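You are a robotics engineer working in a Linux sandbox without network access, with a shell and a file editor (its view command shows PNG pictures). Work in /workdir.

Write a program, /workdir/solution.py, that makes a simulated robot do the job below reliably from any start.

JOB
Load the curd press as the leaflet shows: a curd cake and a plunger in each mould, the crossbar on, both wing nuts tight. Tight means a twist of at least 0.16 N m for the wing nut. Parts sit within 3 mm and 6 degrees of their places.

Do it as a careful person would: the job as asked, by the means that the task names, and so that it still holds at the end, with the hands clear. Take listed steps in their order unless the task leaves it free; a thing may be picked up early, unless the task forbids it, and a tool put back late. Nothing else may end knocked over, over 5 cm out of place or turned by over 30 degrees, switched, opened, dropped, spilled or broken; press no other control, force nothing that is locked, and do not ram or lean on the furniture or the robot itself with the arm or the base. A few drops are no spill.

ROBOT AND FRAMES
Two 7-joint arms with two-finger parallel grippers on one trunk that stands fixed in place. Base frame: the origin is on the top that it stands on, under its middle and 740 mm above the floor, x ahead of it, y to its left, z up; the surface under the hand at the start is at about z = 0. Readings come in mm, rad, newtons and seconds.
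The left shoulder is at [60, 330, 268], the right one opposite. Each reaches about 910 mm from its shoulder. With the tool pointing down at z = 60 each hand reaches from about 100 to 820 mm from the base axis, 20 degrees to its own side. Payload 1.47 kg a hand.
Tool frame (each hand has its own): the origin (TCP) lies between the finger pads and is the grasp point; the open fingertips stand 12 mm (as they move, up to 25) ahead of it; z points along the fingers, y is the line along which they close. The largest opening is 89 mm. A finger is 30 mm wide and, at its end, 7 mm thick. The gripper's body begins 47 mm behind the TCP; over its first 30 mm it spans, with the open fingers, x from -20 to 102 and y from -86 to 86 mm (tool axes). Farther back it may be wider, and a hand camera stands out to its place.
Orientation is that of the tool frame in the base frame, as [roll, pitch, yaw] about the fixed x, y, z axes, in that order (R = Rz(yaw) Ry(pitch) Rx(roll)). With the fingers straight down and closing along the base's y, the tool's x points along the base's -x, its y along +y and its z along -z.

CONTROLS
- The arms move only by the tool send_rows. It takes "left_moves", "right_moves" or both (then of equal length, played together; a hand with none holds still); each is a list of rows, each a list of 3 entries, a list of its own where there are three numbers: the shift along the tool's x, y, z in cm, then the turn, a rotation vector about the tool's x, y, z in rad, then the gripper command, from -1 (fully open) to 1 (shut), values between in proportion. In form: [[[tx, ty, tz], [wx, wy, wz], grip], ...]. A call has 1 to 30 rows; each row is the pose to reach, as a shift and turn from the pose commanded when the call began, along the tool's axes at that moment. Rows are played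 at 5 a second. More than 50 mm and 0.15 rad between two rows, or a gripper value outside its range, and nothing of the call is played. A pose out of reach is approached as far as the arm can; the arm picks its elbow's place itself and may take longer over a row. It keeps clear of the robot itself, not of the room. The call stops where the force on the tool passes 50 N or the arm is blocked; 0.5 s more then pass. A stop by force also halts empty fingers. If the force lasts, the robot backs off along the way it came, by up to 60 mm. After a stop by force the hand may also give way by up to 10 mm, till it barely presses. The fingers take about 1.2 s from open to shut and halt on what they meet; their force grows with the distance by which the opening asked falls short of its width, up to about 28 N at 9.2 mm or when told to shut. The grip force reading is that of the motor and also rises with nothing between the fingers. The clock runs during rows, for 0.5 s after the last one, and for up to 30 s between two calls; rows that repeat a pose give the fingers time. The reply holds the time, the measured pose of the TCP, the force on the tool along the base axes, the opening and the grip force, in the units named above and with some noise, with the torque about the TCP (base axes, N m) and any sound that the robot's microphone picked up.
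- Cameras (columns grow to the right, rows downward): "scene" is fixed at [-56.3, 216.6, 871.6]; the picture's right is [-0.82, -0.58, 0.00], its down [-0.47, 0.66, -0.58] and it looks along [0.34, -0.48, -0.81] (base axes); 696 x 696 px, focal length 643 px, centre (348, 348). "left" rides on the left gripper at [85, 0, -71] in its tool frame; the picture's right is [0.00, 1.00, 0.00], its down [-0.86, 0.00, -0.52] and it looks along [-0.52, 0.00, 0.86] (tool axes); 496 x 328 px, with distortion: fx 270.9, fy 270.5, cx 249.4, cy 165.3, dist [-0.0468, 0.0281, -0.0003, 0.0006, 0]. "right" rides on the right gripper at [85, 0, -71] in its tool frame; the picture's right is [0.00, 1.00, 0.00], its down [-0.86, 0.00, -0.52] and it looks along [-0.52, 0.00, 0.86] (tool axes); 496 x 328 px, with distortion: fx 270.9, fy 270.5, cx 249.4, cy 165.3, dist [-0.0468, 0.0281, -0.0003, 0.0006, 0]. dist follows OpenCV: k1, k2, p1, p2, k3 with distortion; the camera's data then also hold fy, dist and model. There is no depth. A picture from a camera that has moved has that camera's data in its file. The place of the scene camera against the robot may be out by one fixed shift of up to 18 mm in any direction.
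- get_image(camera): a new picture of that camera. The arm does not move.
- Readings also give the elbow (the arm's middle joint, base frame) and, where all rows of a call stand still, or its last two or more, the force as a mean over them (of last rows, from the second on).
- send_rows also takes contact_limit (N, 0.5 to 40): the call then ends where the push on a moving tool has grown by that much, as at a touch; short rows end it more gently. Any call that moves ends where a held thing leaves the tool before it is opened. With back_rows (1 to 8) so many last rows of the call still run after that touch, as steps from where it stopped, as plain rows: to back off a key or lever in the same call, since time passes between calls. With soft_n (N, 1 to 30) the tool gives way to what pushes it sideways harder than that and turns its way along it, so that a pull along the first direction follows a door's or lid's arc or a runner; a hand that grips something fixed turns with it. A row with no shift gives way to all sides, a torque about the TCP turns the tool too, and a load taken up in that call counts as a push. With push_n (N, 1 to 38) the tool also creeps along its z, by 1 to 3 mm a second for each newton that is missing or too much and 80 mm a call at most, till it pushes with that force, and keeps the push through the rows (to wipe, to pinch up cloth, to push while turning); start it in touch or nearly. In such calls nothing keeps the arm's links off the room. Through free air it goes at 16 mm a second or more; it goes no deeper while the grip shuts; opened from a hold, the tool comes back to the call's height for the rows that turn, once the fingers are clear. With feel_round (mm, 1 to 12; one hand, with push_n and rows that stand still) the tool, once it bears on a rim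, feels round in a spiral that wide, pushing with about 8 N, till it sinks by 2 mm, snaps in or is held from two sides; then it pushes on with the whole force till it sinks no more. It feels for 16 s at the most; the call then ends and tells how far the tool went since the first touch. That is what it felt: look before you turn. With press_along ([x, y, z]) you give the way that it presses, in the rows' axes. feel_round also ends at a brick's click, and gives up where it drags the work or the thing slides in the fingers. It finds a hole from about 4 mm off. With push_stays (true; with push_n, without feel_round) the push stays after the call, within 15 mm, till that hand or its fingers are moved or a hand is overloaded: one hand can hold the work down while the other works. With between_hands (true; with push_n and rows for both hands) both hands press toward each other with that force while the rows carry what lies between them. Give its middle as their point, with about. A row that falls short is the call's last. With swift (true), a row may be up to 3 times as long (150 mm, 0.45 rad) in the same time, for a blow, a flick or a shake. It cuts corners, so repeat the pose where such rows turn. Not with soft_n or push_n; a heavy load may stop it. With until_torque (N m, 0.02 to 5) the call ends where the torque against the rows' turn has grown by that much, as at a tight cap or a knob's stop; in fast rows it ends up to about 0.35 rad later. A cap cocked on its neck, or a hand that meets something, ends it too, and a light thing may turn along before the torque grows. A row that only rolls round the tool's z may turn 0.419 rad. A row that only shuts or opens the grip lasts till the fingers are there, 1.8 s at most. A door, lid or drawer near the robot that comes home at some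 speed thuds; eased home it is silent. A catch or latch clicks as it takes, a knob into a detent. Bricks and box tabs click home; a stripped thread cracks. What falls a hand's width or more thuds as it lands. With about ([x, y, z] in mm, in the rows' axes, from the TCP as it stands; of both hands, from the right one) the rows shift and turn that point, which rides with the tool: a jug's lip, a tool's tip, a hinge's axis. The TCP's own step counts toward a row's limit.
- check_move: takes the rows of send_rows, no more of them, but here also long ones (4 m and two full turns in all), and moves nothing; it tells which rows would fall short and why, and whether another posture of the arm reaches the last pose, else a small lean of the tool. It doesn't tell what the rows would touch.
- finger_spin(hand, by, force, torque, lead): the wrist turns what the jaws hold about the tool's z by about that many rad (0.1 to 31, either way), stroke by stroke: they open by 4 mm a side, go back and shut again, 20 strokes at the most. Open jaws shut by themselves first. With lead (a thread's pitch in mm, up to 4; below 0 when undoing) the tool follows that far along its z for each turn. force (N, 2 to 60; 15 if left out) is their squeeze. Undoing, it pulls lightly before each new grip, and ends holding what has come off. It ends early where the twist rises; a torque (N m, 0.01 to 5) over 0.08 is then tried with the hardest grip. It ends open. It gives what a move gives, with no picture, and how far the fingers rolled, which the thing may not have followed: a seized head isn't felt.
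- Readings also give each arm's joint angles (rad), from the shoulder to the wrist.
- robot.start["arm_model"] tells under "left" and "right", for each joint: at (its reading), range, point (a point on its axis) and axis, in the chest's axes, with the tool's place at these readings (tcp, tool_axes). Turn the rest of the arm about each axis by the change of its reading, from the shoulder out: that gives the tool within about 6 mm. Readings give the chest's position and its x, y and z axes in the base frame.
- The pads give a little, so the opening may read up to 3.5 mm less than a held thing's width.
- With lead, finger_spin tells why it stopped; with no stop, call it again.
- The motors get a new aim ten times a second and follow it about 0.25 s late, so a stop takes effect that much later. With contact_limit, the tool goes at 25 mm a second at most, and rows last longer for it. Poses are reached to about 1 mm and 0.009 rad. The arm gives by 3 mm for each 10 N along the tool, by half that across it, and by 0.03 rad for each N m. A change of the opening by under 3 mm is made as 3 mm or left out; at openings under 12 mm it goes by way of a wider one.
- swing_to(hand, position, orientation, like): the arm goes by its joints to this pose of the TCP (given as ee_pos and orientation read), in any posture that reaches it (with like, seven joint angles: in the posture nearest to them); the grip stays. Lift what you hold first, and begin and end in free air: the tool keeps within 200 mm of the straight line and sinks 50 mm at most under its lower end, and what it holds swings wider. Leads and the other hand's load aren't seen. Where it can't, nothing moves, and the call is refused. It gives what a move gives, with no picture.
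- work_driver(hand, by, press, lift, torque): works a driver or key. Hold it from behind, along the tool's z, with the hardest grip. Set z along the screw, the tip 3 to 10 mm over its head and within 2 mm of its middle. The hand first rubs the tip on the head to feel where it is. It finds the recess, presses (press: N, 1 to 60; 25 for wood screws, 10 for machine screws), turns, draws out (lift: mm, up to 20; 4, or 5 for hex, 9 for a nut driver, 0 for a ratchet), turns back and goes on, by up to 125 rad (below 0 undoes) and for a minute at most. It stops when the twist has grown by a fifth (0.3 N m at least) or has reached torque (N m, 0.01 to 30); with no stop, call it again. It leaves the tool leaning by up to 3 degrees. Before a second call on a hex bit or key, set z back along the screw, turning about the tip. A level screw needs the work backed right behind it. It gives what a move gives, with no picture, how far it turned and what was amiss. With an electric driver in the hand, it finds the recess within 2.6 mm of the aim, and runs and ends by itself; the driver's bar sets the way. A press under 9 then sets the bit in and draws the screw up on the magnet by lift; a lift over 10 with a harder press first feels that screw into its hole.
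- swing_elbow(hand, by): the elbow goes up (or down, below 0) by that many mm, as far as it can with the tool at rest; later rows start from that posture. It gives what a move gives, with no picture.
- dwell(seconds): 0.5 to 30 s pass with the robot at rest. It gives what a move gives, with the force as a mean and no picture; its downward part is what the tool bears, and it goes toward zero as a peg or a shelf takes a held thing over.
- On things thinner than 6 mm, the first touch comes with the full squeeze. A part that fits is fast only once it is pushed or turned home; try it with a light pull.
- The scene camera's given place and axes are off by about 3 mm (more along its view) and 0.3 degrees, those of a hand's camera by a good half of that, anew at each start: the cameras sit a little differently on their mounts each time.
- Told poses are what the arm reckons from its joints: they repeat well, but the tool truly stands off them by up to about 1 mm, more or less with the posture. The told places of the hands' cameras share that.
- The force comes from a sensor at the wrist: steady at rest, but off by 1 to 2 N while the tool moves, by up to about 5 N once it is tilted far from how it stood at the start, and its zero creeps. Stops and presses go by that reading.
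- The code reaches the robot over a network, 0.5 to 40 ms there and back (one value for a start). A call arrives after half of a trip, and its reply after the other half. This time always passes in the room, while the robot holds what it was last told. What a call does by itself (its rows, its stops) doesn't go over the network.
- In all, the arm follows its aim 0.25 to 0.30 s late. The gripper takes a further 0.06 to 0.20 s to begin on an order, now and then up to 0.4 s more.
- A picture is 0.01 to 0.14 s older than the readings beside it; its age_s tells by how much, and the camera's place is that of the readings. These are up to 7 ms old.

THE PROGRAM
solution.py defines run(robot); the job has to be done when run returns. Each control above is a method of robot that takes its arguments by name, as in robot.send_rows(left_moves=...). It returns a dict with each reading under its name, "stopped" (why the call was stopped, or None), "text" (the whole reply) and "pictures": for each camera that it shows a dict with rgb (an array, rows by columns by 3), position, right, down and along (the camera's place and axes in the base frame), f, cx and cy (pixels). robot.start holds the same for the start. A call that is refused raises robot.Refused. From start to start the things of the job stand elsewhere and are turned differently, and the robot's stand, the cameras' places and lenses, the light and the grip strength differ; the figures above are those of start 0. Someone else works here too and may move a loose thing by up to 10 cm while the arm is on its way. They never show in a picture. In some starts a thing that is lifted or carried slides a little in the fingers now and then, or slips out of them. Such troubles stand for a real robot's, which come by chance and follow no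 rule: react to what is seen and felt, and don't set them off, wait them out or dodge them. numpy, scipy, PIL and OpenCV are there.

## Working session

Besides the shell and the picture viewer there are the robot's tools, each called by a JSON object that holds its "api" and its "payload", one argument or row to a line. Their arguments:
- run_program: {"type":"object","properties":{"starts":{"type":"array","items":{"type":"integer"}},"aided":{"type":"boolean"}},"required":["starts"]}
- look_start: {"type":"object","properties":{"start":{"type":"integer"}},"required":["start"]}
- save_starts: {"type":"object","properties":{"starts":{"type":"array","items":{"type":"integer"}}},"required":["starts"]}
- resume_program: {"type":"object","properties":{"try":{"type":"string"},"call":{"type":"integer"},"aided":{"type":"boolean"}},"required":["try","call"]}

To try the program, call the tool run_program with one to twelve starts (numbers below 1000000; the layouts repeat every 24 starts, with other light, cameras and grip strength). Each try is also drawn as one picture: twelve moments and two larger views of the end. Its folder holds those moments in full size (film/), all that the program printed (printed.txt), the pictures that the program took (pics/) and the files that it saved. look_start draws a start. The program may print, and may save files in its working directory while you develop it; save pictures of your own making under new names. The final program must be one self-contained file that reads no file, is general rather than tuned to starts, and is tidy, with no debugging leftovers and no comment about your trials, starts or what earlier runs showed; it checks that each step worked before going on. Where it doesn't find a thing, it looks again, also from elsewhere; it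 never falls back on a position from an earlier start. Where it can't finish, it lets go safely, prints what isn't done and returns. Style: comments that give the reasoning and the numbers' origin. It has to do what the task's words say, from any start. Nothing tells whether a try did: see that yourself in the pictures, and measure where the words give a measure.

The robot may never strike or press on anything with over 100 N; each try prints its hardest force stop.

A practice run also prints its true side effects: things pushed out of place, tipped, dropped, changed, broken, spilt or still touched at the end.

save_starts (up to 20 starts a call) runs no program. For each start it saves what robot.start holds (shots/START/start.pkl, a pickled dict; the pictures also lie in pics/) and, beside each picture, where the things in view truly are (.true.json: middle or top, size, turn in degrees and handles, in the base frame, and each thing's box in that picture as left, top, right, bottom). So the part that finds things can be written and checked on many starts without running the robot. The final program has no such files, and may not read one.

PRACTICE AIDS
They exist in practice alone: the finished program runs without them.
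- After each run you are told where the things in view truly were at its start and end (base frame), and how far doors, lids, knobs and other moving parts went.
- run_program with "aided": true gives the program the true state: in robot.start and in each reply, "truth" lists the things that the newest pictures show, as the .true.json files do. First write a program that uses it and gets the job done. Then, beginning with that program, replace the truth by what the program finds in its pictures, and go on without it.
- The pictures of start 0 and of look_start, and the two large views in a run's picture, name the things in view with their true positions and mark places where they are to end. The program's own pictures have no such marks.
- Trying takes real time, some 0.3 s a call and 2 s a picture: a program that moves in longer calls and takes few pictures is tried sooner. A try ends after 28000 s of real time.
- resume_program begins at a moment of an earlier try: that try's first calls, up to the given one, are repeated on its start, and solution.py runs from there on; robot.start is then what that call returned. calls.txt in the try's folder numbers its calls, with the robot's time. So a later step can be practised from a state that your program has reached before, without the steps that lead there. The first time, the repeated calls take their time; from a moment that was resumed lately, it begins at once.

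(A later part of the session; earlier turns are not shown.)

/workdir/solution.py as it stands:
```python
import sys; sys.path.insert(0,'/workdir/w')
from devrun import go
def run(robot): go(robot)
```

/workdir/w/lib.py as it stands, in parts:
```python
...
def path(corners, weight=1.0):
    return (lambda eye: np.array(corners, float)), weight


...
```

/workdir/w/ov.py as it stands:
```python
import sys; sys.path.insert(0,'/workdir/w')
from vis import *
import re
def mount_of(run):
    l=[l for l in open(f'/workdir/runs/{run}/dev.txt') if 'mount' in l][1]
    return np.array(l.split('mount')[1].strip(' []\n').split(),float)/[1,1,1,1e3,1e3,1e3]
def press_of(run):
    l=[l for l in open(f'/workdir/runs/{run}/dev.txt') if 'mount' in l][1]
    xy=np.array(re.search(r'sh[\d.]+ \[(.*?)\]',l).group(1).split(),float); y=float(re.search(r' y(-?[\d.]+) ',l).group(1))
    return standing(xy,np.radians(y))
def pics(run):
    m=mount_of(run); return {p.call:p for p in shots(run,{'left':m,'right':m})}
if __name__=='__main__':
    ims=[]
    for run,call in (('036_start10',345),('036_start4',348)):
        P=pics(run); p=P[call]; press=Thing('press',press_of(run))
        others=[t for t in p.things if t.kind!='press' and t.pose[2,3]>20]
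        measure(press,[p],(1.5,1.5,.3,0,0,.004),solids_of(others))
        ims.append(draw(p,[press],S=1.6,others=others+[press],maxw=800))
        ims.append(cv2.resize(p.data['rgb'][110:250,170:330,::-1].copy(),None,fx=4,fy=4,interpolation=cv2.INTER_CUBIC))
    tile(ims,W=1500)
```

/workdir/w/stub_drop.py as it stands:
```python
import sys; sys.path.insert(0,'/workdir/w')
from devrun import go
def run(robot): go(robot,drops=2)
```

```bash
cd /workdir && cat > w/judge.py <<'EOF'
import sys,glob,re,pickle,os
import numpy as np
run=sys.argv[1]
for d in sorted(glob.glob(f'/workdir/runs/{run}_start*')):
    f=[x for x in glob.glob(d+'/**/dev.txt',recursive=True)]
    if not f: print(d,'no dev'); continue
    L=open(f[0]).read().split('\n')
    tw=[];last=[]
    for l in L:
        if ' twist ' in l: last.append(l)
        if 'tighten ok' in l:
            v=[float(x.split()[5]) for x in last]; tw.append(np.round(v[-5:],2).tolist()); last=[]
    print(os.path.basename(d),tw,[l[:110] for l in L if 'step' not in l and 'TROUBLE' in l])
EOF
python3 w/judge.py 042; ls runs/042_start22; grep -n -A45 "TROUBLE" runs/042_start22/dev.txt | cut -c1-190 | head -70
```

```text
042_start1 [[-0.15, 0.17, 0.21, 0.24, 0.23], [0.18, 0.22, 0.23, 0.28, 0.25]] []
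042_start10 [[0.19, 0.21, 0.23, 0.29, 0.24], [0.17, 0.17, 0.24, 0.28, 0.24]] []
042_start11 [[0.19, 0.22, -0.01, 0.27, 0.26], [-0.18, -0.05, 0.03, 0.26, 0.24]] []
042_start12 [[0.19, -0.02, 0.22, 0.26, 0.26], [0.21, 0.25, 0.2, 0.26, 0.23]] []
042_start21 [[0.17, 0.23, 0.25, 0.28, 0.27], [0.16, 0.2, 0.22, 0.26, 0.25]] []
042_start22 [[0.22, 0.23, 0.25, 0.28, 0.27], [-0.03, -0.04, 0.23, 0.28, 0.26]] ['[268 362s r603] put TROUBLE the plunger slipped out', '[338 479s r757] stand_up TROUBLE the fingers met something beside the plunger', '[338 479s r757] fetch TROUBLE the fingers met something beside the plunger']
042_start23 [[0.22, 0.22, 0.25, 0.27, 0.25], [0.15, 0.19, 0.21, 0.27, 0.25]] []
042_start3 [[0.16, 0.19, 0.22, 0.28, 0.25], [0.14, 0.21, 0.23, 0.3, 0.28]] []
042_start6 [[0.19, 0.24, 0.22, 0.26, 0.23], [0.2, 0.21, 0.25, 0.28, 0.28]] []
042_start7 [[0.06, 0.17, 0.21, 0.24, 0.23], [-0.22, 0.14, 0.19, 0.22, 0.19]] ['[91 123s r174] put TROUBLE the mould slipped out']
042_start8 [[0.13, 0.19, 0.21, 0.25, 0.25], [0.14, 0.15, 0.19, 0.24, 0.23]] []
042_start9 [[0.15, 0.15, 0.22, 0.24, 0.22], [0.16, 0.06, 0.23, 0.26, 0.26]] []
calls.txt
dev.txt
film
film.png
log.pkl
pics
printed.txt
solution.py
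128:[268 362s r603] put TROUBLE the plunger slipped out
129-[269 363s r604] clear_hand ok None
130-[284 380s r623] search_lost plunger n4 sh0.21 [201. -295.9  68.5] d[-1.8 3.5 0.5] t4.0 y88.7 | err[-3.3 -85.6  0.4] t0 y74.0
131-[319 422s r667] find_press press n12 sh0.74 [203.8 -256.3  0. ] d[-0.  0.1 0. ] t0.0 y88.8 | err[-0.2 -1.3 0. ] t0 y-91.0
132-[319 422s r697] survey [('press', [204.0, -256.0, 0.0], 0), ('leaflet', [509.0, -270.0, 138.0], 60), ('bar', [154.0, 19.0, 17.0], 1), ('plunger', [240.0, -549.0, 37.0], 110), ('nut', [21
133-[319 422s r697] search_lost ok None
134-[334 469s r747] closely plunger n4 sh0.79 [239.6 -548.8  37.8] d[-16.  18.8 35. ] t109.8 y39.2 | err[0.6 -1.4 0. ] t109 y27.0
135-[334 469s r747] see_closely ok True
136-[338 479s r757] line {'contact_limit': 5} short 24.0 [ 261.4 -574.4   64.3] goal [ 261.2 -574.    40.3] F [ 0.1 -0.1 -0.2] stopped in row 13 (right hand): the force on the tool changed b
137:[338 479s r757] stand_up TROUBLE the fingers met something beside the plunger
138:[338 479s r757] fetch TROUBLE the fingers met something beside the plunger
139-[341 485s r761] clear_hand ok None
140-[358 506s r781] closely plunger n4 sh0.76 [237.9 -549.3  36.8] d[-17.7 18.  33.8] t109.4 y40.7 | err[-0.3 -0.8 -0.8] t109 y22.0
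141-[358 506s r781] see_closely ok True
142-[366 523s r795] line {'contact_limit': 5} short 0.0 [ 260.5 -578.9   40.6] goal [ 260.6 -579.1   40.4] F [ 0.4 -0.2  0. ] 
143-[376 556s r849] line {'contact_limit': 3} short 14.6 [ 338.8 -457.8   55.7] goal [ 338.9 -457.8   41.2] F [ 0.2 -0.5  1.7] stopped in row 17 (right hand): the force on the tool changed b
144-[376 556s r849] put_back ok None
145-[379 561s r853] clear_hand ok None
146-[396 582s r874] closely plunger n4 sh0.73 [339.7 -457.   9.9] d[1.1 -4. -1.5] t0.4 y60.0 | err[0.6 -0.9 -0.1] t0 y-138.0
147-[396 582s r874] see_closely ok True
148-[396 582s r874] stand_up ok None
149-[396 582s r876] plan ('plunger', (-43, 0, 68)) right [ 339.7 -457.     9.9] hold [ 0.  0. 55.] yaw 60 [ 1.   0.5 -1.9  2.1 -2.6 -1.3  1. ]
150-[405 596s r889] standing plunger n1 sh0.80 [339.8 -456.4  10.8] d[-0. 0. 0.] t0.0 y60.0 | err[0.8 -0.4 0.8] t0 y-138.0
151-[408 599s r892] standing plunger n1 sh0.76 [339.5 -456.3  10.3] d[-0. 0. 0.] t0.0 y60.0 | err[0.5 -0.3 0.3] t0 y-138.0
152-[410 603s r896] line {'contact_limit': 5} short 0.0 [ 339.7 -456.3   65.2] goal [ 339.5 -456.3   65.3] F [ 0.4 -0.4  0. ] 
153-[413 609s r903] fetch ok None
154-[415 610s r905] held plunger n1 sh0.65 [340.2 -456.5 184.2] d[0.5 -0.4 -0.3] t0.0 y60.0 | err[0.2 -0.5 0.2] t0 y-137.0 w22.4 inhand[-0.2 0.7 55.1]
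155-[419 614s r913] held plunger n1 sh0.62 [202.7 -299.4 185.3] d[0. -0. -0.1] t0.1 y43.7 | err[-0.2 -0.4 0.3] t0 y-153.0 w22.4 inhand[-0.2 0.7 55.2]
156-[419 614s r913] place press n1 sh0.73 [204.3 -255.8  0.1] d[0.5 0.5 0.1] t0.0 y88.7 | err[0.3 -0.8 0.1] t0 y-91.0
157-[419 614s r913] place press n1 sh0.75 [204.3 -255.9  0.1] d[0.1 -0.1 0. ] t0.2 y88.7 | err[0.3 -0.9 0.1] t0 y-91.0
158-[419 614s r913] place mould n1 sh0.73 [203.2 -298.9  26.2] d[-0.1 -0.2 -0.1] t0.0 y88.7 | err[0.2 -0.9 0.2] t0 y75.0
159-[422 617s r916] held plunger n1 sh0.68 [203.1 -299.2  98.4] d[-0.1 -0.1 -0.1] t0.0 y43.7 | err[0.1 -1.2 0.4] t0 y-153.0 w22.4 inhand[-0.3 0.7 55.3]
160-[422 617s r916] place press n1 sh0.75 [204.5 -255.8  0.5] d[0.7 0.5 0.5] t0.0 y88.7 | err[0.5 -0.8 0.5] t0 y-91.0
161-[422 617s r916] place press n1 sh0.78 [204.6 -255.6  0.8] d[0.1 0.2 0.2] t0.2 y88.7 | err[0.6 -0.6 0.8] t0 y-91.0
162-[422 617s r916] place mould n1 sh0.77 [203.5 -298.9  26.7] d[0.1 -0.4 -0.2] t0.0 y88.7 | err[0.5 -0.9 0.7] t0 y75.0
163-[424 622s r921] line {'contact_limit': 3} short 0.0 [ 203.5 -298.6  122. ] goal [ 203.3 -298.2  121.2] F [ 0.1 -0.8  2.3] 
164-[429 627s r927] check plunger n1 sh0.68 [204.3 -298.9  68.3] d[1.5 0.5 0.3] t0.4 y43.7 | err[0.4 -0.7 0.3] t0 y-153.0
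165-[429 627s r927] place press n1 sh0.77 [204.3 -256.   0.3] d[0.5 0.4 0.3] t0.0 y88.8 | err[0.3 -1.  0.3] t0 y-91.0
166-[429 627s r927] place press n1 sh0.78 [204.4 -255.7  0.5] d[0.1 0.2 0.2] t0.1 y88.8 | err[0.4 -0.7 0.5] t0 y-91.0
167-[431 629s r929] put ok None
168-[431 629s r929] plan ('bar', (0, 0, 120)) right [153.9  18.9  16.6] hold [-70.    0.   26.2] yaw 90 [ 2.7  0.7 -1.9  2.2 -2.5 -1.3  2. ]
169-[436 635s r935] standing bar n1 sh0.92 [154.3 18.2 16.7] d[-0. -0. 0.] t0.0 y-90.1 | err[0.3 -1.8 -1.3] t0 y-90.0
170-[439 638s r938] standing bar n1 sh0.86 [154.2 18.6 17.5] d[-0. 0. 0.] t0.0 y89.8 | err[0.2 -1.4 -0.5] t0 y-90.0
171-[441 642s r941] line {'contact_limit': 5} short 0.0 [154.4 -51.2  43.8] goal [154.  -51.4  43.7] F [ 0.  -0.6 -0.2] 
172-[444 647s r948] fetch ok None
173-[446 648s r949] held bar n1 sh0.91 [154.5 19. 184.7] d[0.3 0.5 0.1] t0.2 y89.9 | err[0.5 -1. -0.3] t0 y-90.0 w32.0 inhand[70.3 0.3 26.2]
174-[452 657s r960] held bar n1 sh0.84 [205.4 -258.5 186.5] d[1.3 -2.3 2. ] t1.2 y-91.0 | err[0.4 -1.4 1.4] t0 y89.0 w32.0 inhand[72.6 -1.1 24.2]
175-[452 657s r960] place press n1 sh0.87 [203.9 -257.   0.2] d[0.1 -0.6 0.2] t0.0 y88.8 | err[-0.1 -2.  0.2] t0 y-91.0
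176-[452 657s r960] place press n1 sh0.88 [203.9 -257.2  0.3] d[0. -0.2 0.1] t0.0 y88.8 | err[-0.1 -2.2 0.3] t0 y-91.0
177-[455 659s r963] held bar n1 sh0.83 [204.3 -257.4 159.5] d[-0.2 -0.3 -1.2] t0.6 y-91.1 | err[0.3 -1.5 0.5] t1 y89.0 w32.0 inhand[72.9 -0.9 25.4]
178-[455 659s r963] place press n1 sh0.88 [204.1 -256.9  0.4] d[0.3 -0.6 0.4] t0.0 y88.8 | err[0.1 -1.9 0.4] t0 y-91.0
179-[455 659s r963] place press n1 sh0.89 [204.1 -257.1  0.6] d[-0. -0.1 0.2] t0.1 y88.8 | err[0.1 -2.1 0.6] t0 y-91.0
180-[457 665s r969] line {'contact_limit': 3} short 2.0 [ 204.9 -184.1  145.4] goal [ 205.1 -184.3  143.4] F [ 0.3 -0.4 -1.3] stopped in row 20 (right hand): the force on the tool changed by
181-[462 669s r973] check bar n1 sh0.69 [203.7 -257.4 119.5] d[-0.1 -1. -0.5] t0.1 y-91.2 | err[-0.3 -2.4 -0.5] t0 y89.0
182-[462 669s r973] place press n1 sh0.59 [203.7 -256.7  0.4] d[-0.1 -0.3 0.4] t0.0 y88.8 | err[-0.3 -1.7 0.4] t0 y-91.0
183-[462 669s r973] place press n1 sh0.60 [203.6 -256.8  0.5] d[-0. -0.1 0.2] t0.1 y88.8 | err[-0.4 -1.8 0.5] t0 y-91.0
```

```bash
cd /workdir && for s in 7 1 11; do echo == $s; grep -E "twist|tighten|see_nut| nut n1|line" runs/042_start$s/dev.txt | grep -B12 "tighten ok" | cut -c1-150 | sed -n '1,27p'; done
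```

```text
== 7
[541 810s r1177] line {'contact_limit': 5} short 0.0 [280.2 204.  167.2] goal [280.2 203.6 166.9] F [ 0.6  0.5 -1.2] 
[542 811s r1178] twist -60 -0.02 24.8 [ 0.6  0.4 -1.2]
[545 817s r1190] twist 120 -0.04 16.4 [ 1.   0.3 -1.3]
[550 825s r1195] line {'contact_limit': 5} short 0.0 [280.5 203.6 166.8] goal [280.2 203.6 166.9] F [ 0.7  0.4 -1.2] 
[551 827s r1196] twist -60 -0.03 24.4 [ 0.7  0.4 -1.1]
[554 832s r1205] twist -146 -0.23 16.8 [ 2.   1.4 -0.8]
[555 833s r1207] twist -149 0.06 16.4 [ 0.6  0.3 -0.6]
[556 835s r1211] twist -152 0.17 16.4 [ 0.5  0.5 -1. ]
[557 836s r1214] twist -156 0.21 16.4 [ 0.7  0.1 -1.1]
[558 838s r1217] twist -159 0.24 16.4 [ 0.6  0.4 -0.8]
[559 839s r1220] twist -159 0.23 16.4 [ 0.5  0.2 -1.1]
[564 844s r1224] nut nut n1 sh0.65 [279.3 203.6 139.4] d[-0.7 -0. -2.7] t0.0 y42.7 | err[-0.7 0.6 1.9] t0 y-137.0
[564 844s r1224] tighten ok None
--
[708 1094s r1532] twist 150 -0.05 17.6 [ 0.6  0.6 -1.2]
[713 1102s r1537] line {'contact_limit': 5} short 0.0 [ 96.2 124.4 167.5] goal [ 96.4 124.6 166.9] F [ 0.7  0.4 -0.9] 
[714 1103s r1538] twist -30 -0.04 24.8 [ 0.7  0.5 -0.9]
[717 1112s r1551] twist 150 -0.05 17.6 [ 1.   0.5 -0.8]
[722 1120s r1556] line {'contact_limit': 5} short 0.0 [ 96.7 124.8 166.8] goal [ 96.4 124.6 166.9] F [ 0.7  0.2 -1. ] 
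[723 1121s r1557] twist -30 -0.04 24.4 [ 0.7  0.2 -1. ]
[726 1128s r1569] twist 169 -0.22 16.4 [ 0.9  0.4 -0.6]
[727 1130s r1572] twist 166 0.14 16.4 [0.2 0.6 2.3]
[728 1131s r1575] twist 163 0.19 16.4 [0.2 0.8 1.9]
[729 1133s r1578] twist 160 0.22 16.4 [0.  0.7 2. ]
[730 1134s r1581] twist 160 0.19 16.4 [0.  0.7 2.1]
[735 1139s r1585] nut nut n1 sh0.66 [95.9 125.2 139.2] d[-0.7 0.3 -2.9] t0.0 y-179.3 | err[-0.1 0.2 1.7] t0 y-179.0
[735 1139s r1585] tighten ok None
== 1
[493 714s r1088] twist -60 -0.01 16.8 [ 0.5  0.1 -3.4]
[498 722s r1095] line {'contact_limit': 5} short 0.0 [ 224.  -354.9  166.8] goal [ 224.1 -354.7  166.9] F [0.1 0.2 0.1] 
[499 724s r1096] twist 120 0.0 24.8 [0.  0.2 0.1]
[502 731s r1112] twist -60 -0.02 16.3 [ 0.5  0.1 -2.9]
[507 740s r1119] line {'contact_limit': 5} short 0.0 [ 223.9 -355.1  167.1] goal [ 224.1 -354.7  166.9] F [-0.3  0.   0.1] 
[508 741s r1120] twist 120 -0.02 24.8 [-0.2 -0.1  0.2]
[511 746s r1130] twist 34 -0.15 16.3 [-2.8 -2.1  0.8]
[512 748s r1134] twist 31 0.17 16.3 [-2.5 -3.5  0.3]
[513 749s r1136] twist 27 0.21 16.3 [-0.1 -0.4  0.3]
[514 751s r1140] twist 24 0.24 16.3 [ 0.  -0.2  0.2]
[515 752s r1143] twist 24 0.23 16.3 [-0.2 -0.2  0.1]
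[520 757s r1147] nut nut n1 sh0.62 [225. -352.9 140.8] d[0.4 0.3 -1.1] t0.0 y45.3 | err[1. 2.1 3.3] t0 y-134.0
[520 757s r1147] tighten ok None
--
[667 1026s r1454] line {'contact_limit': 5} short 0.0 [ 224.3 -154.5  167.1] goal [ 224.9 -154.8  166.9] F [-0.4 -0.2 -0.1] 
[668 1028s r1455] twist -165 0.0 24.8 [-0.2 -0.6  0.1]
[671 1035s r1469] twist 15 -0.04 16.0 [-0.7 -1.   2.4]
[676 1043s r1476] line {'contact_limit': 5} short 0.0 [ 224.6 -154.9  166.7] goal [ 224.8 -154.8  166.9] F [-0.4 -0.3 -0.1] 
[677 1044s r1477] twist -165 0.0 25.3 [-0.4 -0.5 -0.1]
[679 1047s r1483] twist -168 0.1 16.3 [-0.4 -0.7 -0.4]
[680 1049s r1487] twist -171 0.18 16.3 [-0.6 -0.3 -0.1]
[681 1050s r1490] twist -175 0.22 16.3 [-0.2 -0.6  0. ]
[682 1052s r1494] twist -178 0.23 16.3 [-0.4 -0.4 -0.1]
[683 1053s r1497] twist 179 0.28 16.3 [ 0.  -0.3  0.2]
[684 1055s r1500] twist 179 0.25 16.3 [-0.1 -0.5  0.4]
[689 1060s r1504] nut nut n1 sh0.71 [223.9 -154.  139.4] d[-0.8 0. -2.5] t0.0 y20.7 | err[-1.1 1.  1.9] t0 y-159.0
[689 1060s r1504] tighten ok None
== 11
[520 750s r1122] twist 60 -0.01 24.9 [0.1 0.  0.2]
[523 758s r1138] twist -120 -0.02 16.5 [ 0.3  0.4 -3.2]
[528 766s r1144] line {'contact_limit': 5} short 0.0 [ 210.2 -148.6  167.1] goal [ 210.2 -148.8  166.9] F [0.2 0.  0.7] 
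[529 768s r1145] twist 60 -0.01 24.4 [0.2 0.1 0.6]
[532 776s r1159] twist -113 -0.15 16.5 [0.3 0.2 0.3]
[533 777s r1162] twist -116 0.19 16.5 [0.9 0.1 0. ]
[534 779s r1166] twist -119 0.22 16.5 [ 0.4  0.4 -0.2]
[539 787s r1172] line {'contact_limit': 5} short 0.0 [ 209.9 -148.8  166.5] goal [ 210.2 -148.8  166.9] F [ 0.3 -0.1 -0.1] 
[540 789s r1172] twist 61 -0.01 25.2 [ 0.3 -0.1 -0.1]
[542 792s r1177] twist 58 0.27 16.0 [ 0.6 -0.4 -0.2]
[543 793s r1180] twist 58 0.26 16.0 [ 0.6 -0.3 -0.2]
[548 798s r1184] nut nut n1 sh0.54 [210.5 -149.  139.9] d[0.7 1. -2.7] t0.0 y79.8 | err[0.5 -1.  2.4] t0 y-100.0
[548 798s r1184] tighten ok None
--
[685 1040s r1496] twist -60 0.0 16.5 [ 0.7 -0.4 -0.5]
[690 1049s r1503] line {'contact_limit': 5} short 0.0 [ 200.1 -347.9  166.9] goal [ 199.8 -348.1  166.9] F [ 0.3 -0.1 -0.6] 
[691 1050s r1504] twist 120 -0.01 24.9 [ 0.3 -0.2 -0.2]
[694 1058s r1521] twist -60 -0.02 16.5 [ 0.4  0.  -1.2]
[699 1067s r1527] line {'contact_limit': 5} short 0.0 [ 200.6 -348.3  166.8] goal [ 199.9 -348.1  166.9] F [ 0.3  0.1 -0.6] 
[700 1068s r1528] twist 120 -0.01 24.4 [ 0.   0.  -0.7]
[703 1072s r1534] twist 111 -0.18 16.8 [0.  0.4 0.6]
[704 1074s r1536] twist 108 -0.05 16.5 [-1.4 -0.3  2.8]
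[705 1075s r1539] twist 105 0.03 16.5 [-0.5  0.6  2.9]
[706 1077s r1542] twist 102 0.26 16.0 [-0.8 -0.3  2.7]
[707 1078s r1545] twist 102 0.24 16.0 [-0.5 -0.2  2.9]
[712 1083s r1548] nut nut n1 sh0.59 [199.7 -347.9 140.7] d[-0.4 0.8 -2. ] t0.0 y123.4 | err[-0.3 0.1 3.2] t0 y123.0
[712 1083s r1548] tighten ok None
```

```bash
cd /workdir && for d in runs/042_start*; do echo -n "$d: "; grep -E "check nut|tighten ok" -B1 $d/dev.txt | grep -E "check nut| nut nut" | sed -E 's/.*(check|nut) nut.*\| err(.*) t([0-9]+) y(.*)/\1 \4/' | tr '\n' ' '; echo; done; head -30 runs/042_start3/calls.txt | cut -c1-200
```

```text
runs/042_start1: check -142.0 nut -134.0 check -165.0 nut -159.0 
runs/042_start10: check 111.0 nut 117.0 check -160.0 nut -155.0 
runs/042_start11: check -107.0 nut -100.0 check 117.0 nut 123.0 
runs/042_start12: check -127.0 nut -121.0 check -83.0 nut -79.0 
runs/042_start21: check -161.0 nut -172.0 check -146.0 nut -141.0 
runs/042_start22: check -116.0 nut -115.0 check -61.0 nut -61.0 
runs/042_start23: check 50.0 nut 52.0 check -11.0 nut -4.0 
runs/042_start3: check -160.0 nut -153.0 check 170.0 nut 175.0 
runs/042_start6: check 108.0 nut 110.0 check 78.0 nut 81.0 
runs/042_start7: check -142.0 nut -137.0 check 173.0 nut -179.0 
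runs/042_start8: check -108.0 nut -103.0 check 117.0 nut 124.0 
runs/042_start9: check 119.0 nut 126.0 check -103.0 nut -99.0 
1 1.8 s send_rows
2 3.4 s send_rows
3 4.5 s send_rows
4 5.3 s send_rows
5 7.2 s swing_to
6 8.5 s swing_to
7 9.8 s swing_to
8 10.8 s dwell
9 10.8 s get_image
10 12.3 s swing_to
11 13.3 s dwell
12 13.4 s get_image
13 14.7 s swing_to
14 15.8 s dwell
15 15.8 s get_image
16 17.1 s swing_to
17 18.1 s dwell
18 18.1 s get_image
19 19.5 s swing_to
20 20.5 s dwell
21 20.5 s get_image
22 21.8 s swing_to
23 23.8 s swing_to
24 25.8 s swing_to
25 27.8 s swing_to
26 29.1 s swing_to
27 30.1 s dwell
28 30.1 s get_image
29 43.9 s swing_to
30 44.9 s dwell
```

```bash
cd /workdir && cp -r src src_042 && cp w/stub_drop.py solution.py
```

```text
(no output)
```

{"api": "run_program", "payload": {
  "starts": [0,2,3,4,5,7,13,14,16,18,19,20],
  "aided": true
}}

```text
start 0: the simulator could not run this start; take another

start 2: the simulator could not run this start; take another

start 3: the simulator could not run this start; take another

start 4: the simulator could not run this start; take another

start 5: the simulator could not run this start; take another

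start 7: the simulator could not run this start; take another

start 13: the program ran to its end; ended at 1051 s after 592 calls; force stops 0; side effects: none; picture: runs/043_start13/film.png
truly, at the start (base frame, mm): curd press base middle [229.0, -209.0, 75.0], turned 173.0 degrees; slotted curd mould middle [214.0, -457.0, 41.0], turned 7.0 degrees; curd cake middle [373.0, 61.0, 21.0], turned -75.0 degrees; wooden plunger middle [226.0, -555.0, 36.0], turned 7.0 degrees; slotted curd mould middle [308.0, -446.0, 41.0], turned 7.0 degrees; curd cake middle [275.0, 38.0, 31.0], turned -175.0 degrees; wooden plunger middle [319.0, -543.0, 36.0], turned 7.0 degrees; press crossbar middle [142.0, 22.0, 27.0], turned -85.0 degrees; wing nut middle [200.0, 74.0, 21.0], turned 83.0 degrees; wing nut middle [205.0, -4.0, 21.0], turned -85.0 degrees; curd press leaflet middle [525.0, -281.0, 133.0], turned -83.0 degrees; cream dairy board middle [218.0, 29.0, 9.0], turned -175.0 degrees; red painted board middle [267.0, -501.0, 5.0], turned 7.0 degrees
truly, at the end (base frame, mm): curd press base middle [229.0, -209.0, 75.0], turned 173.0 degrees; slotted curd mould middle [187.0, -204.0, 57.0], turned 88.0 degrees; wooden plunger middle [187.0, -204.0, 94.0], turned 105.0 degrees; slotted curd mould middle [273.0, -215.0, 57.0], turned 77.0 degrees; wooden plunger middle [273.0, -215.0, 94.0], turned 60.0 degrees; press crossbar middle [77.0, -15.0, 16.0], turned -75.0 degrees; wing nut middle [200.0, 74.0, 21.0], turned 83.0 degrees; wing nut middle [205.0, -4.0, 21.0], turned -85.0 degrees; red painted board middle [267.0, -501.0, 5.0], turned 7.0 degrees
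truly, parts that move: noodle machine crank turns from 0 (shut) to 360 (open) degrees: 0 at the start, 0 to 0 on the way, 0 at the end
bar: the bar slipped out
bar: the fingers did not close on the bar
bar: no bar is in reach
bar: no bar is in reach
bar: no bar is in reach
bar: no bar is in reach
bar: no bar is in reach
bar: no bar is in reach
bar: no bar is in reach
bar: no bar is in reach
Not done: bar, nut, nut.
clock 1051.3 real 1882

start 14: the program ran to its end; ended at 1514 s after 870 calls; force stops 0; side effects: none; picture: runs/043_start14/film.png
truly, at the start (base frame, mm): curd press base middle [230.0, -254.0, 75.0], turned -95.0 degrees; slotted curd mould middle [218.0, -450.0, 41.0], turned 0.0 degrees; curd cake middle [356.0, -94.0, 26.0], turned 61.0 degrees; wooden plunger middle [235.0, -558.0, 36.0], turned -59.0 degrees; slotted curd mould middle [312.0, -450.0, 41.0], turned 0.0 degrees; curd cake middle [287.0, 25.0, 31.0], turned -180.0 degrees; wooden plunger middle [312.0, -548.0, 36.0], turned 0.0 degrees; press crossbar middle [153.0, 20.0, 27.0], turned -90.0 degrees; wing nut middle [257.0, 85.0, 21.0], turned -9.0 degrees; wing nut middle [213.0, -12.0, 21.0], turned -90.0 degrees; curd press leaflet middle [536.0, -271.0, 133.0], turned -83.0 degrees; cream dairy board middle [229.0, 20.0, 9.0], turned -180.0 degrees; red painted board middle [265.0, -500.0, 5.0], turned 0.0 degrees
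truly, at the end (base frame, mm): curd press base middle [230.0, -253.0, 75.0], turned -96.0 degrees; slotted curd mould middle [225.0, -296.0, 57.0], turned 40.0 degrees; curd cake middle [224.0, -297.0, 47.0], turned 85.0 degrees; wooden plunger middle [225.0, -296.0, 94.0], turned 25.0 degrees; slotted curd mould middle [234.0, -210.0, 57.0], turned 54.0 degrees; curd cake middle [236.0, -209.0, 47.0], turned 40.0 degrees; wooden plunger middle [234.0, -210.0, 94.0], turned 70.0 degrees; press crossbar middle [230.0, -253.0, 129.0], turned -96.0 degrees; wing nut middle [220.0, -353.0, 148.0], turned -45.0 degrees; wing nut middle [239.0, -154.0, 148.0], turned -92.0 degrees; noodle machine crank middle [324.0, 544.0, 187.0], turned to 0.0 degrees (shut 0.0, open 360.0); noodle tray middle [310.0, 600.0, 113.0], turned 0.0 degrees; red painted board middle [265.0, -500.0, 5.0], turned 0.0 degrees
truly, parts that move: noodle machine crank turns from 0 (shut) to 360 (open) degrees: 0 at the start, 0 to 0 on the way, 0 at the end
cake: the cake slipped out
bar: the bar slipped out
The press is loaded and both wing nuts are tight.
clock 1513.6 real 2590

start 16: the simulator could not run this start; take another

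start 18: the simulator could not run this start; take another

start 19: the simulator could not run this start; take another

start 20: the program ran to its end; ended at 1559 s after 900 calls; force stops 0; side effects: none; picture: runs/043_start20/film.png
truly, at the start (base frame, mm): curd press base middle [220.0, -247.0, 75.0], turned -89.0 degrees; slotted curd mould middle [223.0, -443.0, 41.0], turned -2.0 degrees; curd cake middle [346.0, -114.0, 26.0], turned 13.0 degrees; wooden plunger middle [219.0, -541.0, 36.0], turned -2.0 degrees; slotted curd mould middle [305.0, -448.0, 41.0], turned -96.0 degrees; curd cake middle [267.0, 58.0, 31.0], turned -76.0 degrees; wooden plunger middle [313.0, -544.0, 36.0], turned -2.0 degrees; press crossbar middle [154.0, 20.0, 27.0], turned -90.0 degrees; wing nut middle [214.0, 98.0, 21.0], turned -90.0 degrees; wing nut middle [224.0, -12.0, 21.0], turned 176.0 degrees; curd press leaflet middle [538.0, -292.0, 133.0], turned -91.0 degrees; cream dairy board middle [230.0, 20.0, 9.0], turned 180.0 degrees
truly, at the end (base frame, mm): curd press base middle [221.0, -247.0, 75.0], turned -89.0 degrees; slotted curd mould middle [222.0, -290.0, 57.0], turned 27.0 degrees; curd cake middle [221.0, -291.0, 47.0], turned 49.0 degrees; wooden plunger middle [222.0, -289.0, 94.0], turned 59.0 degrees; slotted curd mould middle [221.0, -204.0, 57.0], turned -52.0 degrees; curd cake middle [221.0, -203.0, 47.0], turned 87.0 degrees; wooden plunger middle [221.0, -204.0, 94.0], turned 73.0 degrees; press crossbar middle [222.0, -246.0, 129.0], turned -89.0 degrees; wing nut middle [219.0, -147.0, 148.0], turned -142.0 degrees; wing nut middle [222.0, -347.0, 148.0], turned 141.0 degrees; noodle machine crank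 middle [324.0, 544.0, 187.0], turned to 0.0 degrees (shut 0.0, open 360.0); noodle tray middle [310.0, 600.0, 113.0], turned 0.0 degrees; red painted board middle [268.0, -495.0, 5.0], turned -2.0 degrees
truly, parts that move: noodle machine crank turns from 0 (shut) to 360 (open) degrees: 0 at the start, 0 to 0 on the way, 0 at the end
cake: the cake slipped out
bar: the bar slipped out
The press is loaded and both wing nuts are tight.
clock 1559.2 real 2598
```

```bash
cd /workdir; ls -d runs/043*; for d in runs/043*; do echo $d $(ls $d | tr '\n' ' '); done; free -m; dmesg 2>/dev/null | tail -5; cat /sys/fs/cgroup/memory.events 2>/dev/null; cat /sys/fs/cgroup/memory.peak /sys/fs/cgroup/memory.max 2>/dev/null; df -h /workdir /tmp | cat; du -sh runs
```

```text
runs/043_start0
runs/043_start13
runs/043_start14
runs/043_start16
runs/043_start18
runs/043_start19
runs/043_start2
runs/043_start20
runs/043_start3
runs/043_start4
runs/043_start5
runs/043_start7
runs/043_start0 dev.txt log.pkl pics printed.txt solution.py
runs/043_start13 calls.txt dev.txt film film.png log.pkl pics printed.txt solution.py
runs/043_start14 calls.txt dev.txt film film.png log.pkl pics printed.txt solution.py
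runs/043_start16 dev.txt log.pkl pics printed.txt solution.py
runs/043_start18 dev.txt log.pkl pics printed.txt solution.py
runs/043_start19 dev.txt log.pkl pics printed.txt solution.py
runs/043_start2 dev.txt log.pkl pics printed.txt solution.py
runs/043_start20 calls.txt dev.txt film film.png log.pkl pics printed.txt solution.py
runs/043_start3 dev.txt log.pkl pics printed.txt solution.py
runs/043_start4 dev.txt log.pkl pics printed.txt solution.py
runs/043_start5 dev.txt log.pkl pics printed.txt solution.py
runs/043_start7 dev.txt log.pkl pics printed.txt solution.py
               total        used        free      shared  buff/cache   available
Mem:            3984         368        3449          13         396        3616
Swap:              0           0           0
Filesystem      Size  Used Avail Use% Mounted on
/dev/vda        252G  5.7G   76G   7% /
/dev/vda        252G  5.7G   76G   7% /
4.2G	runs
```

```bash
cd /workdir && for s in 0 2 3 4 5 7 16 18 19; do echo == $s $(date -r runs/043_start$s/dev.txt +%T); tail -2 runs/043_start$s/dev.txt | cut -c1-160; cat runs/043_start$s/printed.txt | tail -3; done
```

```text
== 0 20:31:04
[119 170s r198] search_lost mould n4 sh0.14 [236.3 -215.2  20.8] d[-0.1 -0.1 -5.2] t1.4 y-79.4 | err[-14.1 86.3 -5.2] t0 y-53.0
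[155 218s r234] find_press press n12 sh0.71 [244.5 -257.4  0. ] d[0.2 -0.  0. ] t0.0 y-79.4 | err[1.5 0.6 0. ] t0 y-79.0
mould: the mould slipped out
== 2 20:31:08
[153 225s r268] fetch ok None
[155 226s r269] held mould n1 sh0.69 [302.1 -467.3 185.3] d[-0.1 0.3 0.2] t0.0 y-120.0 | err[1.1 1.7 -0.7] t0 y124.0 w59.7 inhand[-0.1 0.1 58.6]
mould: the mould is not where it was
== 3 20:30:09
[83 116s r152] search_lost mould n4 sh0.14 [240.6 140.4 25.8] d[-1.4 0. -0.2] t4.0 y-24.8 | err[-43.5 125.3 15.7] t154 y-54.0
[113 151s r178] find_press press n12 sh0.75 [202.9 158.3  0. ] d[-0. -0.1 0. ] t0.0 y-24.8 | err[-1.1 0.3 0. ] t0 y-25.0
mould: the mould slipped out
== 4 20:30:16
[86 126s r153] search_lost mould n4 sh0.19 [219.2 -299.5  25.8] d[0.3 0.2 -0.2] t0.1 y-87.4 | err[-19.7 136.4 15.8] t0 y-113.0
[121 169s r185] find_press press n12 sh0.79 [217.4 -256.5  0. ] d[0.4 0.2 0. ] t0.0 y-87.3 | err[1.4 0.5 0. ] t0 y-87.0
mould: the mould slipped out
== 5 20:30:31
[115 165s r200] search_lost mould n4 sh0.14 [277.4 -226.  27.9] d[-0.1 -0.1 1.9] t1.9 y-89.5 | err[-0.6 86.  1.9] t0 y-100.0
[149 208s r233] find_press press n12 sh0.68 [277.9 -269.   0. ] d[-0. -0.1 0. ] t0.0 y-89.5 | err[0.9 -1.  0. ] t0 y-89.0
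mould: the mould slipped out
== 7 20:30:53
[147 195s r228] search_lost cake n4 sh0.42 [229.6 181.6 23.8] d[2.5 0.1 -2.2] t0.9 y23.3 | err[-44.8 -282.4  13.8] t0 y155.0
[176 227s r255] find_press press n12 sh0.76 [187.6 164.6  0. ] d[0. 0.1 0. ] t0.0 y23.3 | err[0.6 0.6 0. ] t0 y23.0
cake: the cake slipped out
== 16 20:30:12
[88 127s r170] search_lost mould n4 sh0.12 [204.6 -161.4  25.8] d[0. -0.2 -0.2] t2.0 y2.6 | err[-39.5 185.2 16.8] t23 y55.0
[120 166s r199] find_press press n12 sh0.70 [161.4 -163.1  0. ] d[-0.3 0.1 0. ] t0.0 y2.7 | err[0.4 0.9 0. ] t0 y3.0
mould: the mould slipped out
== 18 20:41:08
[133 186s r856] place press n1 sh0.77 [238.6 -204.9  0.3] d[-0.1 0.1 0.1] t0.1 y0.4 | err[-1.4 1.1 0.3] t0 y1.0
[133 186s r856] place mould n1 sh0.65 [282.7 -204.3  26. ] d[1.  0.4 -0.2] t0.0 y0.4 | err[-0.3 0.7 0. ] t0 y64.0
== 19 20:29:50
[89 128s r166] search_lost mould n4 sh0.12 [260.7 -212.5  23.7] d[-0.6 0.2 -2.3] t1.1 y-4.0 | err[-29.5 232.  13.7] t0 y-165.0
[119 161s r192] find_press press n12 sh0.68 [218.5 -209.7  0. ] d[0.1 0. 0. ] t0.0 y-3.9 | err[-0.5 -0.7 0. ] t0 y176.0
mould: the mould slipped out
```

```bash
cd /workdir && cat w/rec.py w/fs.py; ls -la runs/043_start14/log.pkl
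```

```text
import pickle, time, numpy as np
class Rec:
    """dev wrapper: logs every call and reply"""
    def __init__(self, robot):
        self._r=robot; self.start=robot.start; self.Refused=robot.Refused; self.f=open('log.pkl','wb'); self.n=0
        self.truth=robot.start.get('truth'); self.tag=''
        pickle.dump(('start',{},dict(robot.start),''),self.f)
    def __getattr__(self,name):
        def call(**kw):
            self.n+=1
            try: r=getattr(self._r,name)(**kw)
            except self.Refused as e:
                pickle.dump((name,kw,{'refused':str(e)},self.tag),self.f); self.f.flush(); raise
            if r.get('truth') is not None: self.truth=r['truth']
            pickle.dump((name,kw,r,self.tag),self.f); self.f.flush()
            return r
        return call
def load(path):
    out=[]
    with open(path+'/log.pkl','rb') as f:
        while True:
            try: out.append(pickle.load(f))
            except EOFError: return out
from ov import *
import time
def truths(P):
    T={}
    for p in P:
        for t in p.truth:
            k=KIND.get(t['name'].split()[-1])
            if k and not any(k==a and np.linalg.norm(np.subtract(t['centre'],c))<10 for a,c in T): T[(k,tuple(t['centre']))]=t
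    return T
def scene(run):
    P=pics(run); A=[p for p in P.values() if p.tag=='after']; return P,A,truths(A)
if __name__=='__main__':
  for s in sys.argv[1:]:
    run='041_start'+s; P,A,T=scene(run); view=Overhead(A); known=[Thing('press',press_of(run))]; t0=time.time()
    known+=[search(view,'leaflet',known,ROBOT_FEET)[0][1]]; known+=[search(view,'bar',known,ROBOT_FEET)[0][1]]
    for kind in ('mould','plunger','cake','nut'):
        F=search(view,kind,known,ROBOT_FEET,True); out=[]
        for m,th in F[:4]:
            (k,c),t=min(T.items(),key=lambda kv:np.linalg.norm(th.point(.5)-kv[0][1])); d=np.linalg.norm(th.point(.5)-c)
            out.append(f"{m:.2f} t{np.degrees(th.tilt):.0f}"+(f"/{t['tilt']} d{d:.0f}" if k==kind and d<20 else f" ({k if d<30 else 'X'})"))
        print(s,kind,[t['tilt'] for (k,c),t in T.items() if k==kind],' | '.join(out),flush=True)
        known+=[th for m,th in F[:2] if m>.33]
    print(round(time.time()-t0),'s')
-rw-r--r-- 1 agent agent 63468533 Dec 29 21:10 runs/043_start14/log.pkl
```

```bash
cd /workdir/w && /usr/bin/time -v python3 fs.py 0 2>&1 | grep -E "^0|^[0-9]+ s|Maximum res" ; python3 - <<'EOF'
import resource,subprocess,sys
subprocess.run([sys.executable,'fs.py','0']); print(resource.getrusage(resource.RUSAGE_CHILDREN).ru_maxrss/1e3,'MB')
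EOF
cat ov.py | head -30
```

```text
0 mould [99, 0] 0.75 t1/0 d2 | 0.67 t81/99 d1 | 0.34 t86 (X) | 0.31 t10 (cake)
0 plunger [109, 121] 0.76 t109/109 d2 | 0.63 t121/121 d3 | 0.37 t102 (nut) | 0.36 t101 (X)
0 cake [90, 0] 0.73 t1/0 d2 | 0.60 t90/90 d2 | 0.27 t92 (X) | 0.14 t23 (X)
0 nut [97, 0] 0.56 t1/0 d2 | 0.38 t100 (X) | 0.36 t100/97 d14 | 0.36 t1/97 d8
15 s
769.552 MB
import sys; sys.path.insert(0,'/workdir/w')
from vis import *
import re
def mount_of(run):
    l=[l for l in open(f'/workdir/runs/{run}/dev.txt') if 'mount' in l][1]
    return np.array(l.split('mount')[1].strip(' []\n').split(),float)/[1,1,1,1e3,1e3,1e3]
def press_of(run):
    l=[l for l in open(f'/workdir/runs/{run}/dev.txt') if 'mount' in l][1]
    xy=np.array(re.search(r'sh[\d.]+ \[(.*?)\]',l).group(1).split(),float); y=float(re.search(r' y(-?[\d.]+) ',l).group(1))
    return standing(xy,np.radians(y))
def pics(run):
    m=mount_of(run); return {p.call:p for p in shots(run,{'left':m,'right':m})}
if __name__=='__main__':
    ims=[]
    for run,call in (('036_start10',345),('036_start4',348)):
        P=pics(run); p=P[call]; press=Thing('press',press_of(run))
        others=[t for t in p.things if t.kind!='press' and t.pose[2,3]>20]
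        measure(press,[p],(1.5,1.5,.3,0,0,.004),solids_of(others))
        ims.append(draw(p,[press],S=1.6,others=others+[press],maxw=800))
        ims.append(cv2.resize(p.data['rgb'][110:250,170:330,::-1].copy(),None,fx=4,fy=4,interpolation=cv2.INTER_CUBIC))
    tile(ims,W=1500)
```

```bash
cd /workdir && grep -A28 "DROPPED bar" runs/043_start13/dev.txt | cut -c1-170; grep -E "DROPPED|will" runs/043_start{13,14,20}/dev.txt | cut -c1-120
```

```text
[314 478s r1156] DROPPED bar share 0.0 [148.2 -47.2 210.9]
[314 478s r1156] fetch ok None
[316 479s r1158] put TROUBLE the bar slipped out
[319 483s r1161] clear_hand ok None
[336 506s r1183] search_lost bar n4 sh0.16 [229.1 -207.5 124.8] d[-0.1 1.2 4.8] t1.0 y-7.9 | err[154.2 -192.6 117.8] t90 y-75.0
[367 546s r1221] find_press press n12 sh0.72 [229.1 -208.7  0. ] d[-0.2 -0.  0. ] t0.0 y-7.6 | err[0.1 0.3 0. ] t0 y173.0
[382 590s r1279] find_press press n16 sh0.72 [229.1 -208.7  0. ] d[-0.2 -0.  0. ] t0.0 y-7.6 | err[0.1 0.3 0. ] t0 y173.0
[399 642s r1358] find_press press n21 sh0.72 [229.1 -208.7  0. ] d[-0.1 -0.  0. ] t0.0 y-7.6 | err[0.1 0.3 0. ] t0 y173.0
[399 642s r1397] survey [('press', [229.0, -209.0, 0.0], 0), ('leaflet', [507.0, -283.0, 136.0], 60), ('bar', [77.0, -21.0, 4.0], 10), ('nut', [200.0, 75.0, 9.0], 1), ('n
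[399 642s r1397] search_lost ok None
[399 642s r1397] plan ('bar', (0, 0, 120)) right [ 77.1 -20.7   4. ] hold [-70.    0.   26.2] yaw 105 [ 0.7 -0.8  0.5  2.7  0.5  1.4 -1. ]
[403 678s r1425] standing bar n1 sh0.51 [78.6 -18.2  3.5] d[-0. 0. 0.] t8.4 y-75.1 | err[4.8 -2.7 -3.6] t90 y-75.0
[406 681s r1430] standing bar n1 sh0.42 [78.6 -14.9 10.5] d[0. -0.1 0. ] t8.1 y-74.9 | err[4.8 0.5 3.4] t90 y-75.0
[408 686s r1434] line {'contact_limit': 5} short 0.0 [100.5 -80.7  37.4] goal [100.3 -81.2  37.5] F [0.4 0.2 0.5] 
[409 688s r1436] fetch TROUBLE the fingers did not close on the bar
[412 694s r1441] clear_hand ok None
[426 712s r1460] find_press press n4 sh0.71 [229.7 -209.1  0. ] d[0.4 -0.4 0. ] t0.0 y-7.7 | err[0.7 -0.1 0. ] t0 y173.0
[441 746s r1502] find_press press n8 sh0.68 [229.7 -208.8  0. ] d[0.4 -0.1 0. ] t0.0 y-7.6 | err[0.7 0.2 0. ] t0 y173.0
[461 789s r1552] find_press press n13 sh0.69 [229.5 -209.   0. ] d[0.3 -0.3 0. ] t0.0 y-7.6 | err[0.5 0. 0. ] t0 y173.0
[461 789s r1576] survey [('press', [229.0, -209.0, 0.0], 0), ('leaflet', [507.0, -283.0, 136.0], 60), ('bar', [82.0, -21.0, 7.0], 6), ('nut', [200.0, 75.0, 8.0], 1), ('nu
[464 818s r1598] plan TROUBLE no bar is in reach
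[464 818s r1598] fetch TROUBLE no bar is in reach
[465 820s r1599] clear_hand ok None
[482 842s r1622] find_press press n4 sh0.71 [230. -211.4  0. ] d[0.8 -2.8 0. ] t0.0 y-7.3 | err[1. -2.4 0. ] t0 y173.0
[482 842s r1634] survey [('press', [229.0, -209.0, 0.0], 0), ('leaflet', [507.0, -283.0, 136.0], 60), ('bar', [82.0, -39.0, -2.0], 1), ('nut', [206.0, -7.0, 11.0], 0), ('
[483 856s r1646] plan TROUBLE no bar is in reach
[483 856s r1646] fetch TROUBLE no bar is in reach
[484 858s r1648] clear_hand ok None
[500 878s r1670] find_press press n4 sh0.72 [229.8 -211.4  0. ] d[0.5 -2.8 0. ] t0.0 y-7.4 | err[0.8 -2.4 0. ] t0 y173.0
runs/043_start13/dev.txt:[65 103s r134] will drop [np.int64(8), np.int64(6)]
runs/043_start13/dev.txt:[314 478s r1156] DROPPED bar share 0.0 [148.2 -47.2 210.9]
runs/043_start14/dev.txt:[64 98s r144] will drop [np.int64(6), np.int64(2)]
runs/043_start14/dev.txt:[137 196s r252] DROPPED cake share 0.48 [261.6 -87.9 229.1]
runs/043_start14/dev.txt:[424 653s r1393] DROPPED bar share 0.0 [152.9  51.2 211.1]
runs/043_start20/dev.txt:[61 97s r144] will drop [np.int64(3), np.int64(6)]
runs/043_start20/dev.txt:[201 288s r966] DROPPED cake share 0.0 [266.1  54.3 229.8]
runs/043_start20/dev.txt:[467 749s r1514] DROPPED bar share 0.0 [155.1  50.4 211.1]
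```

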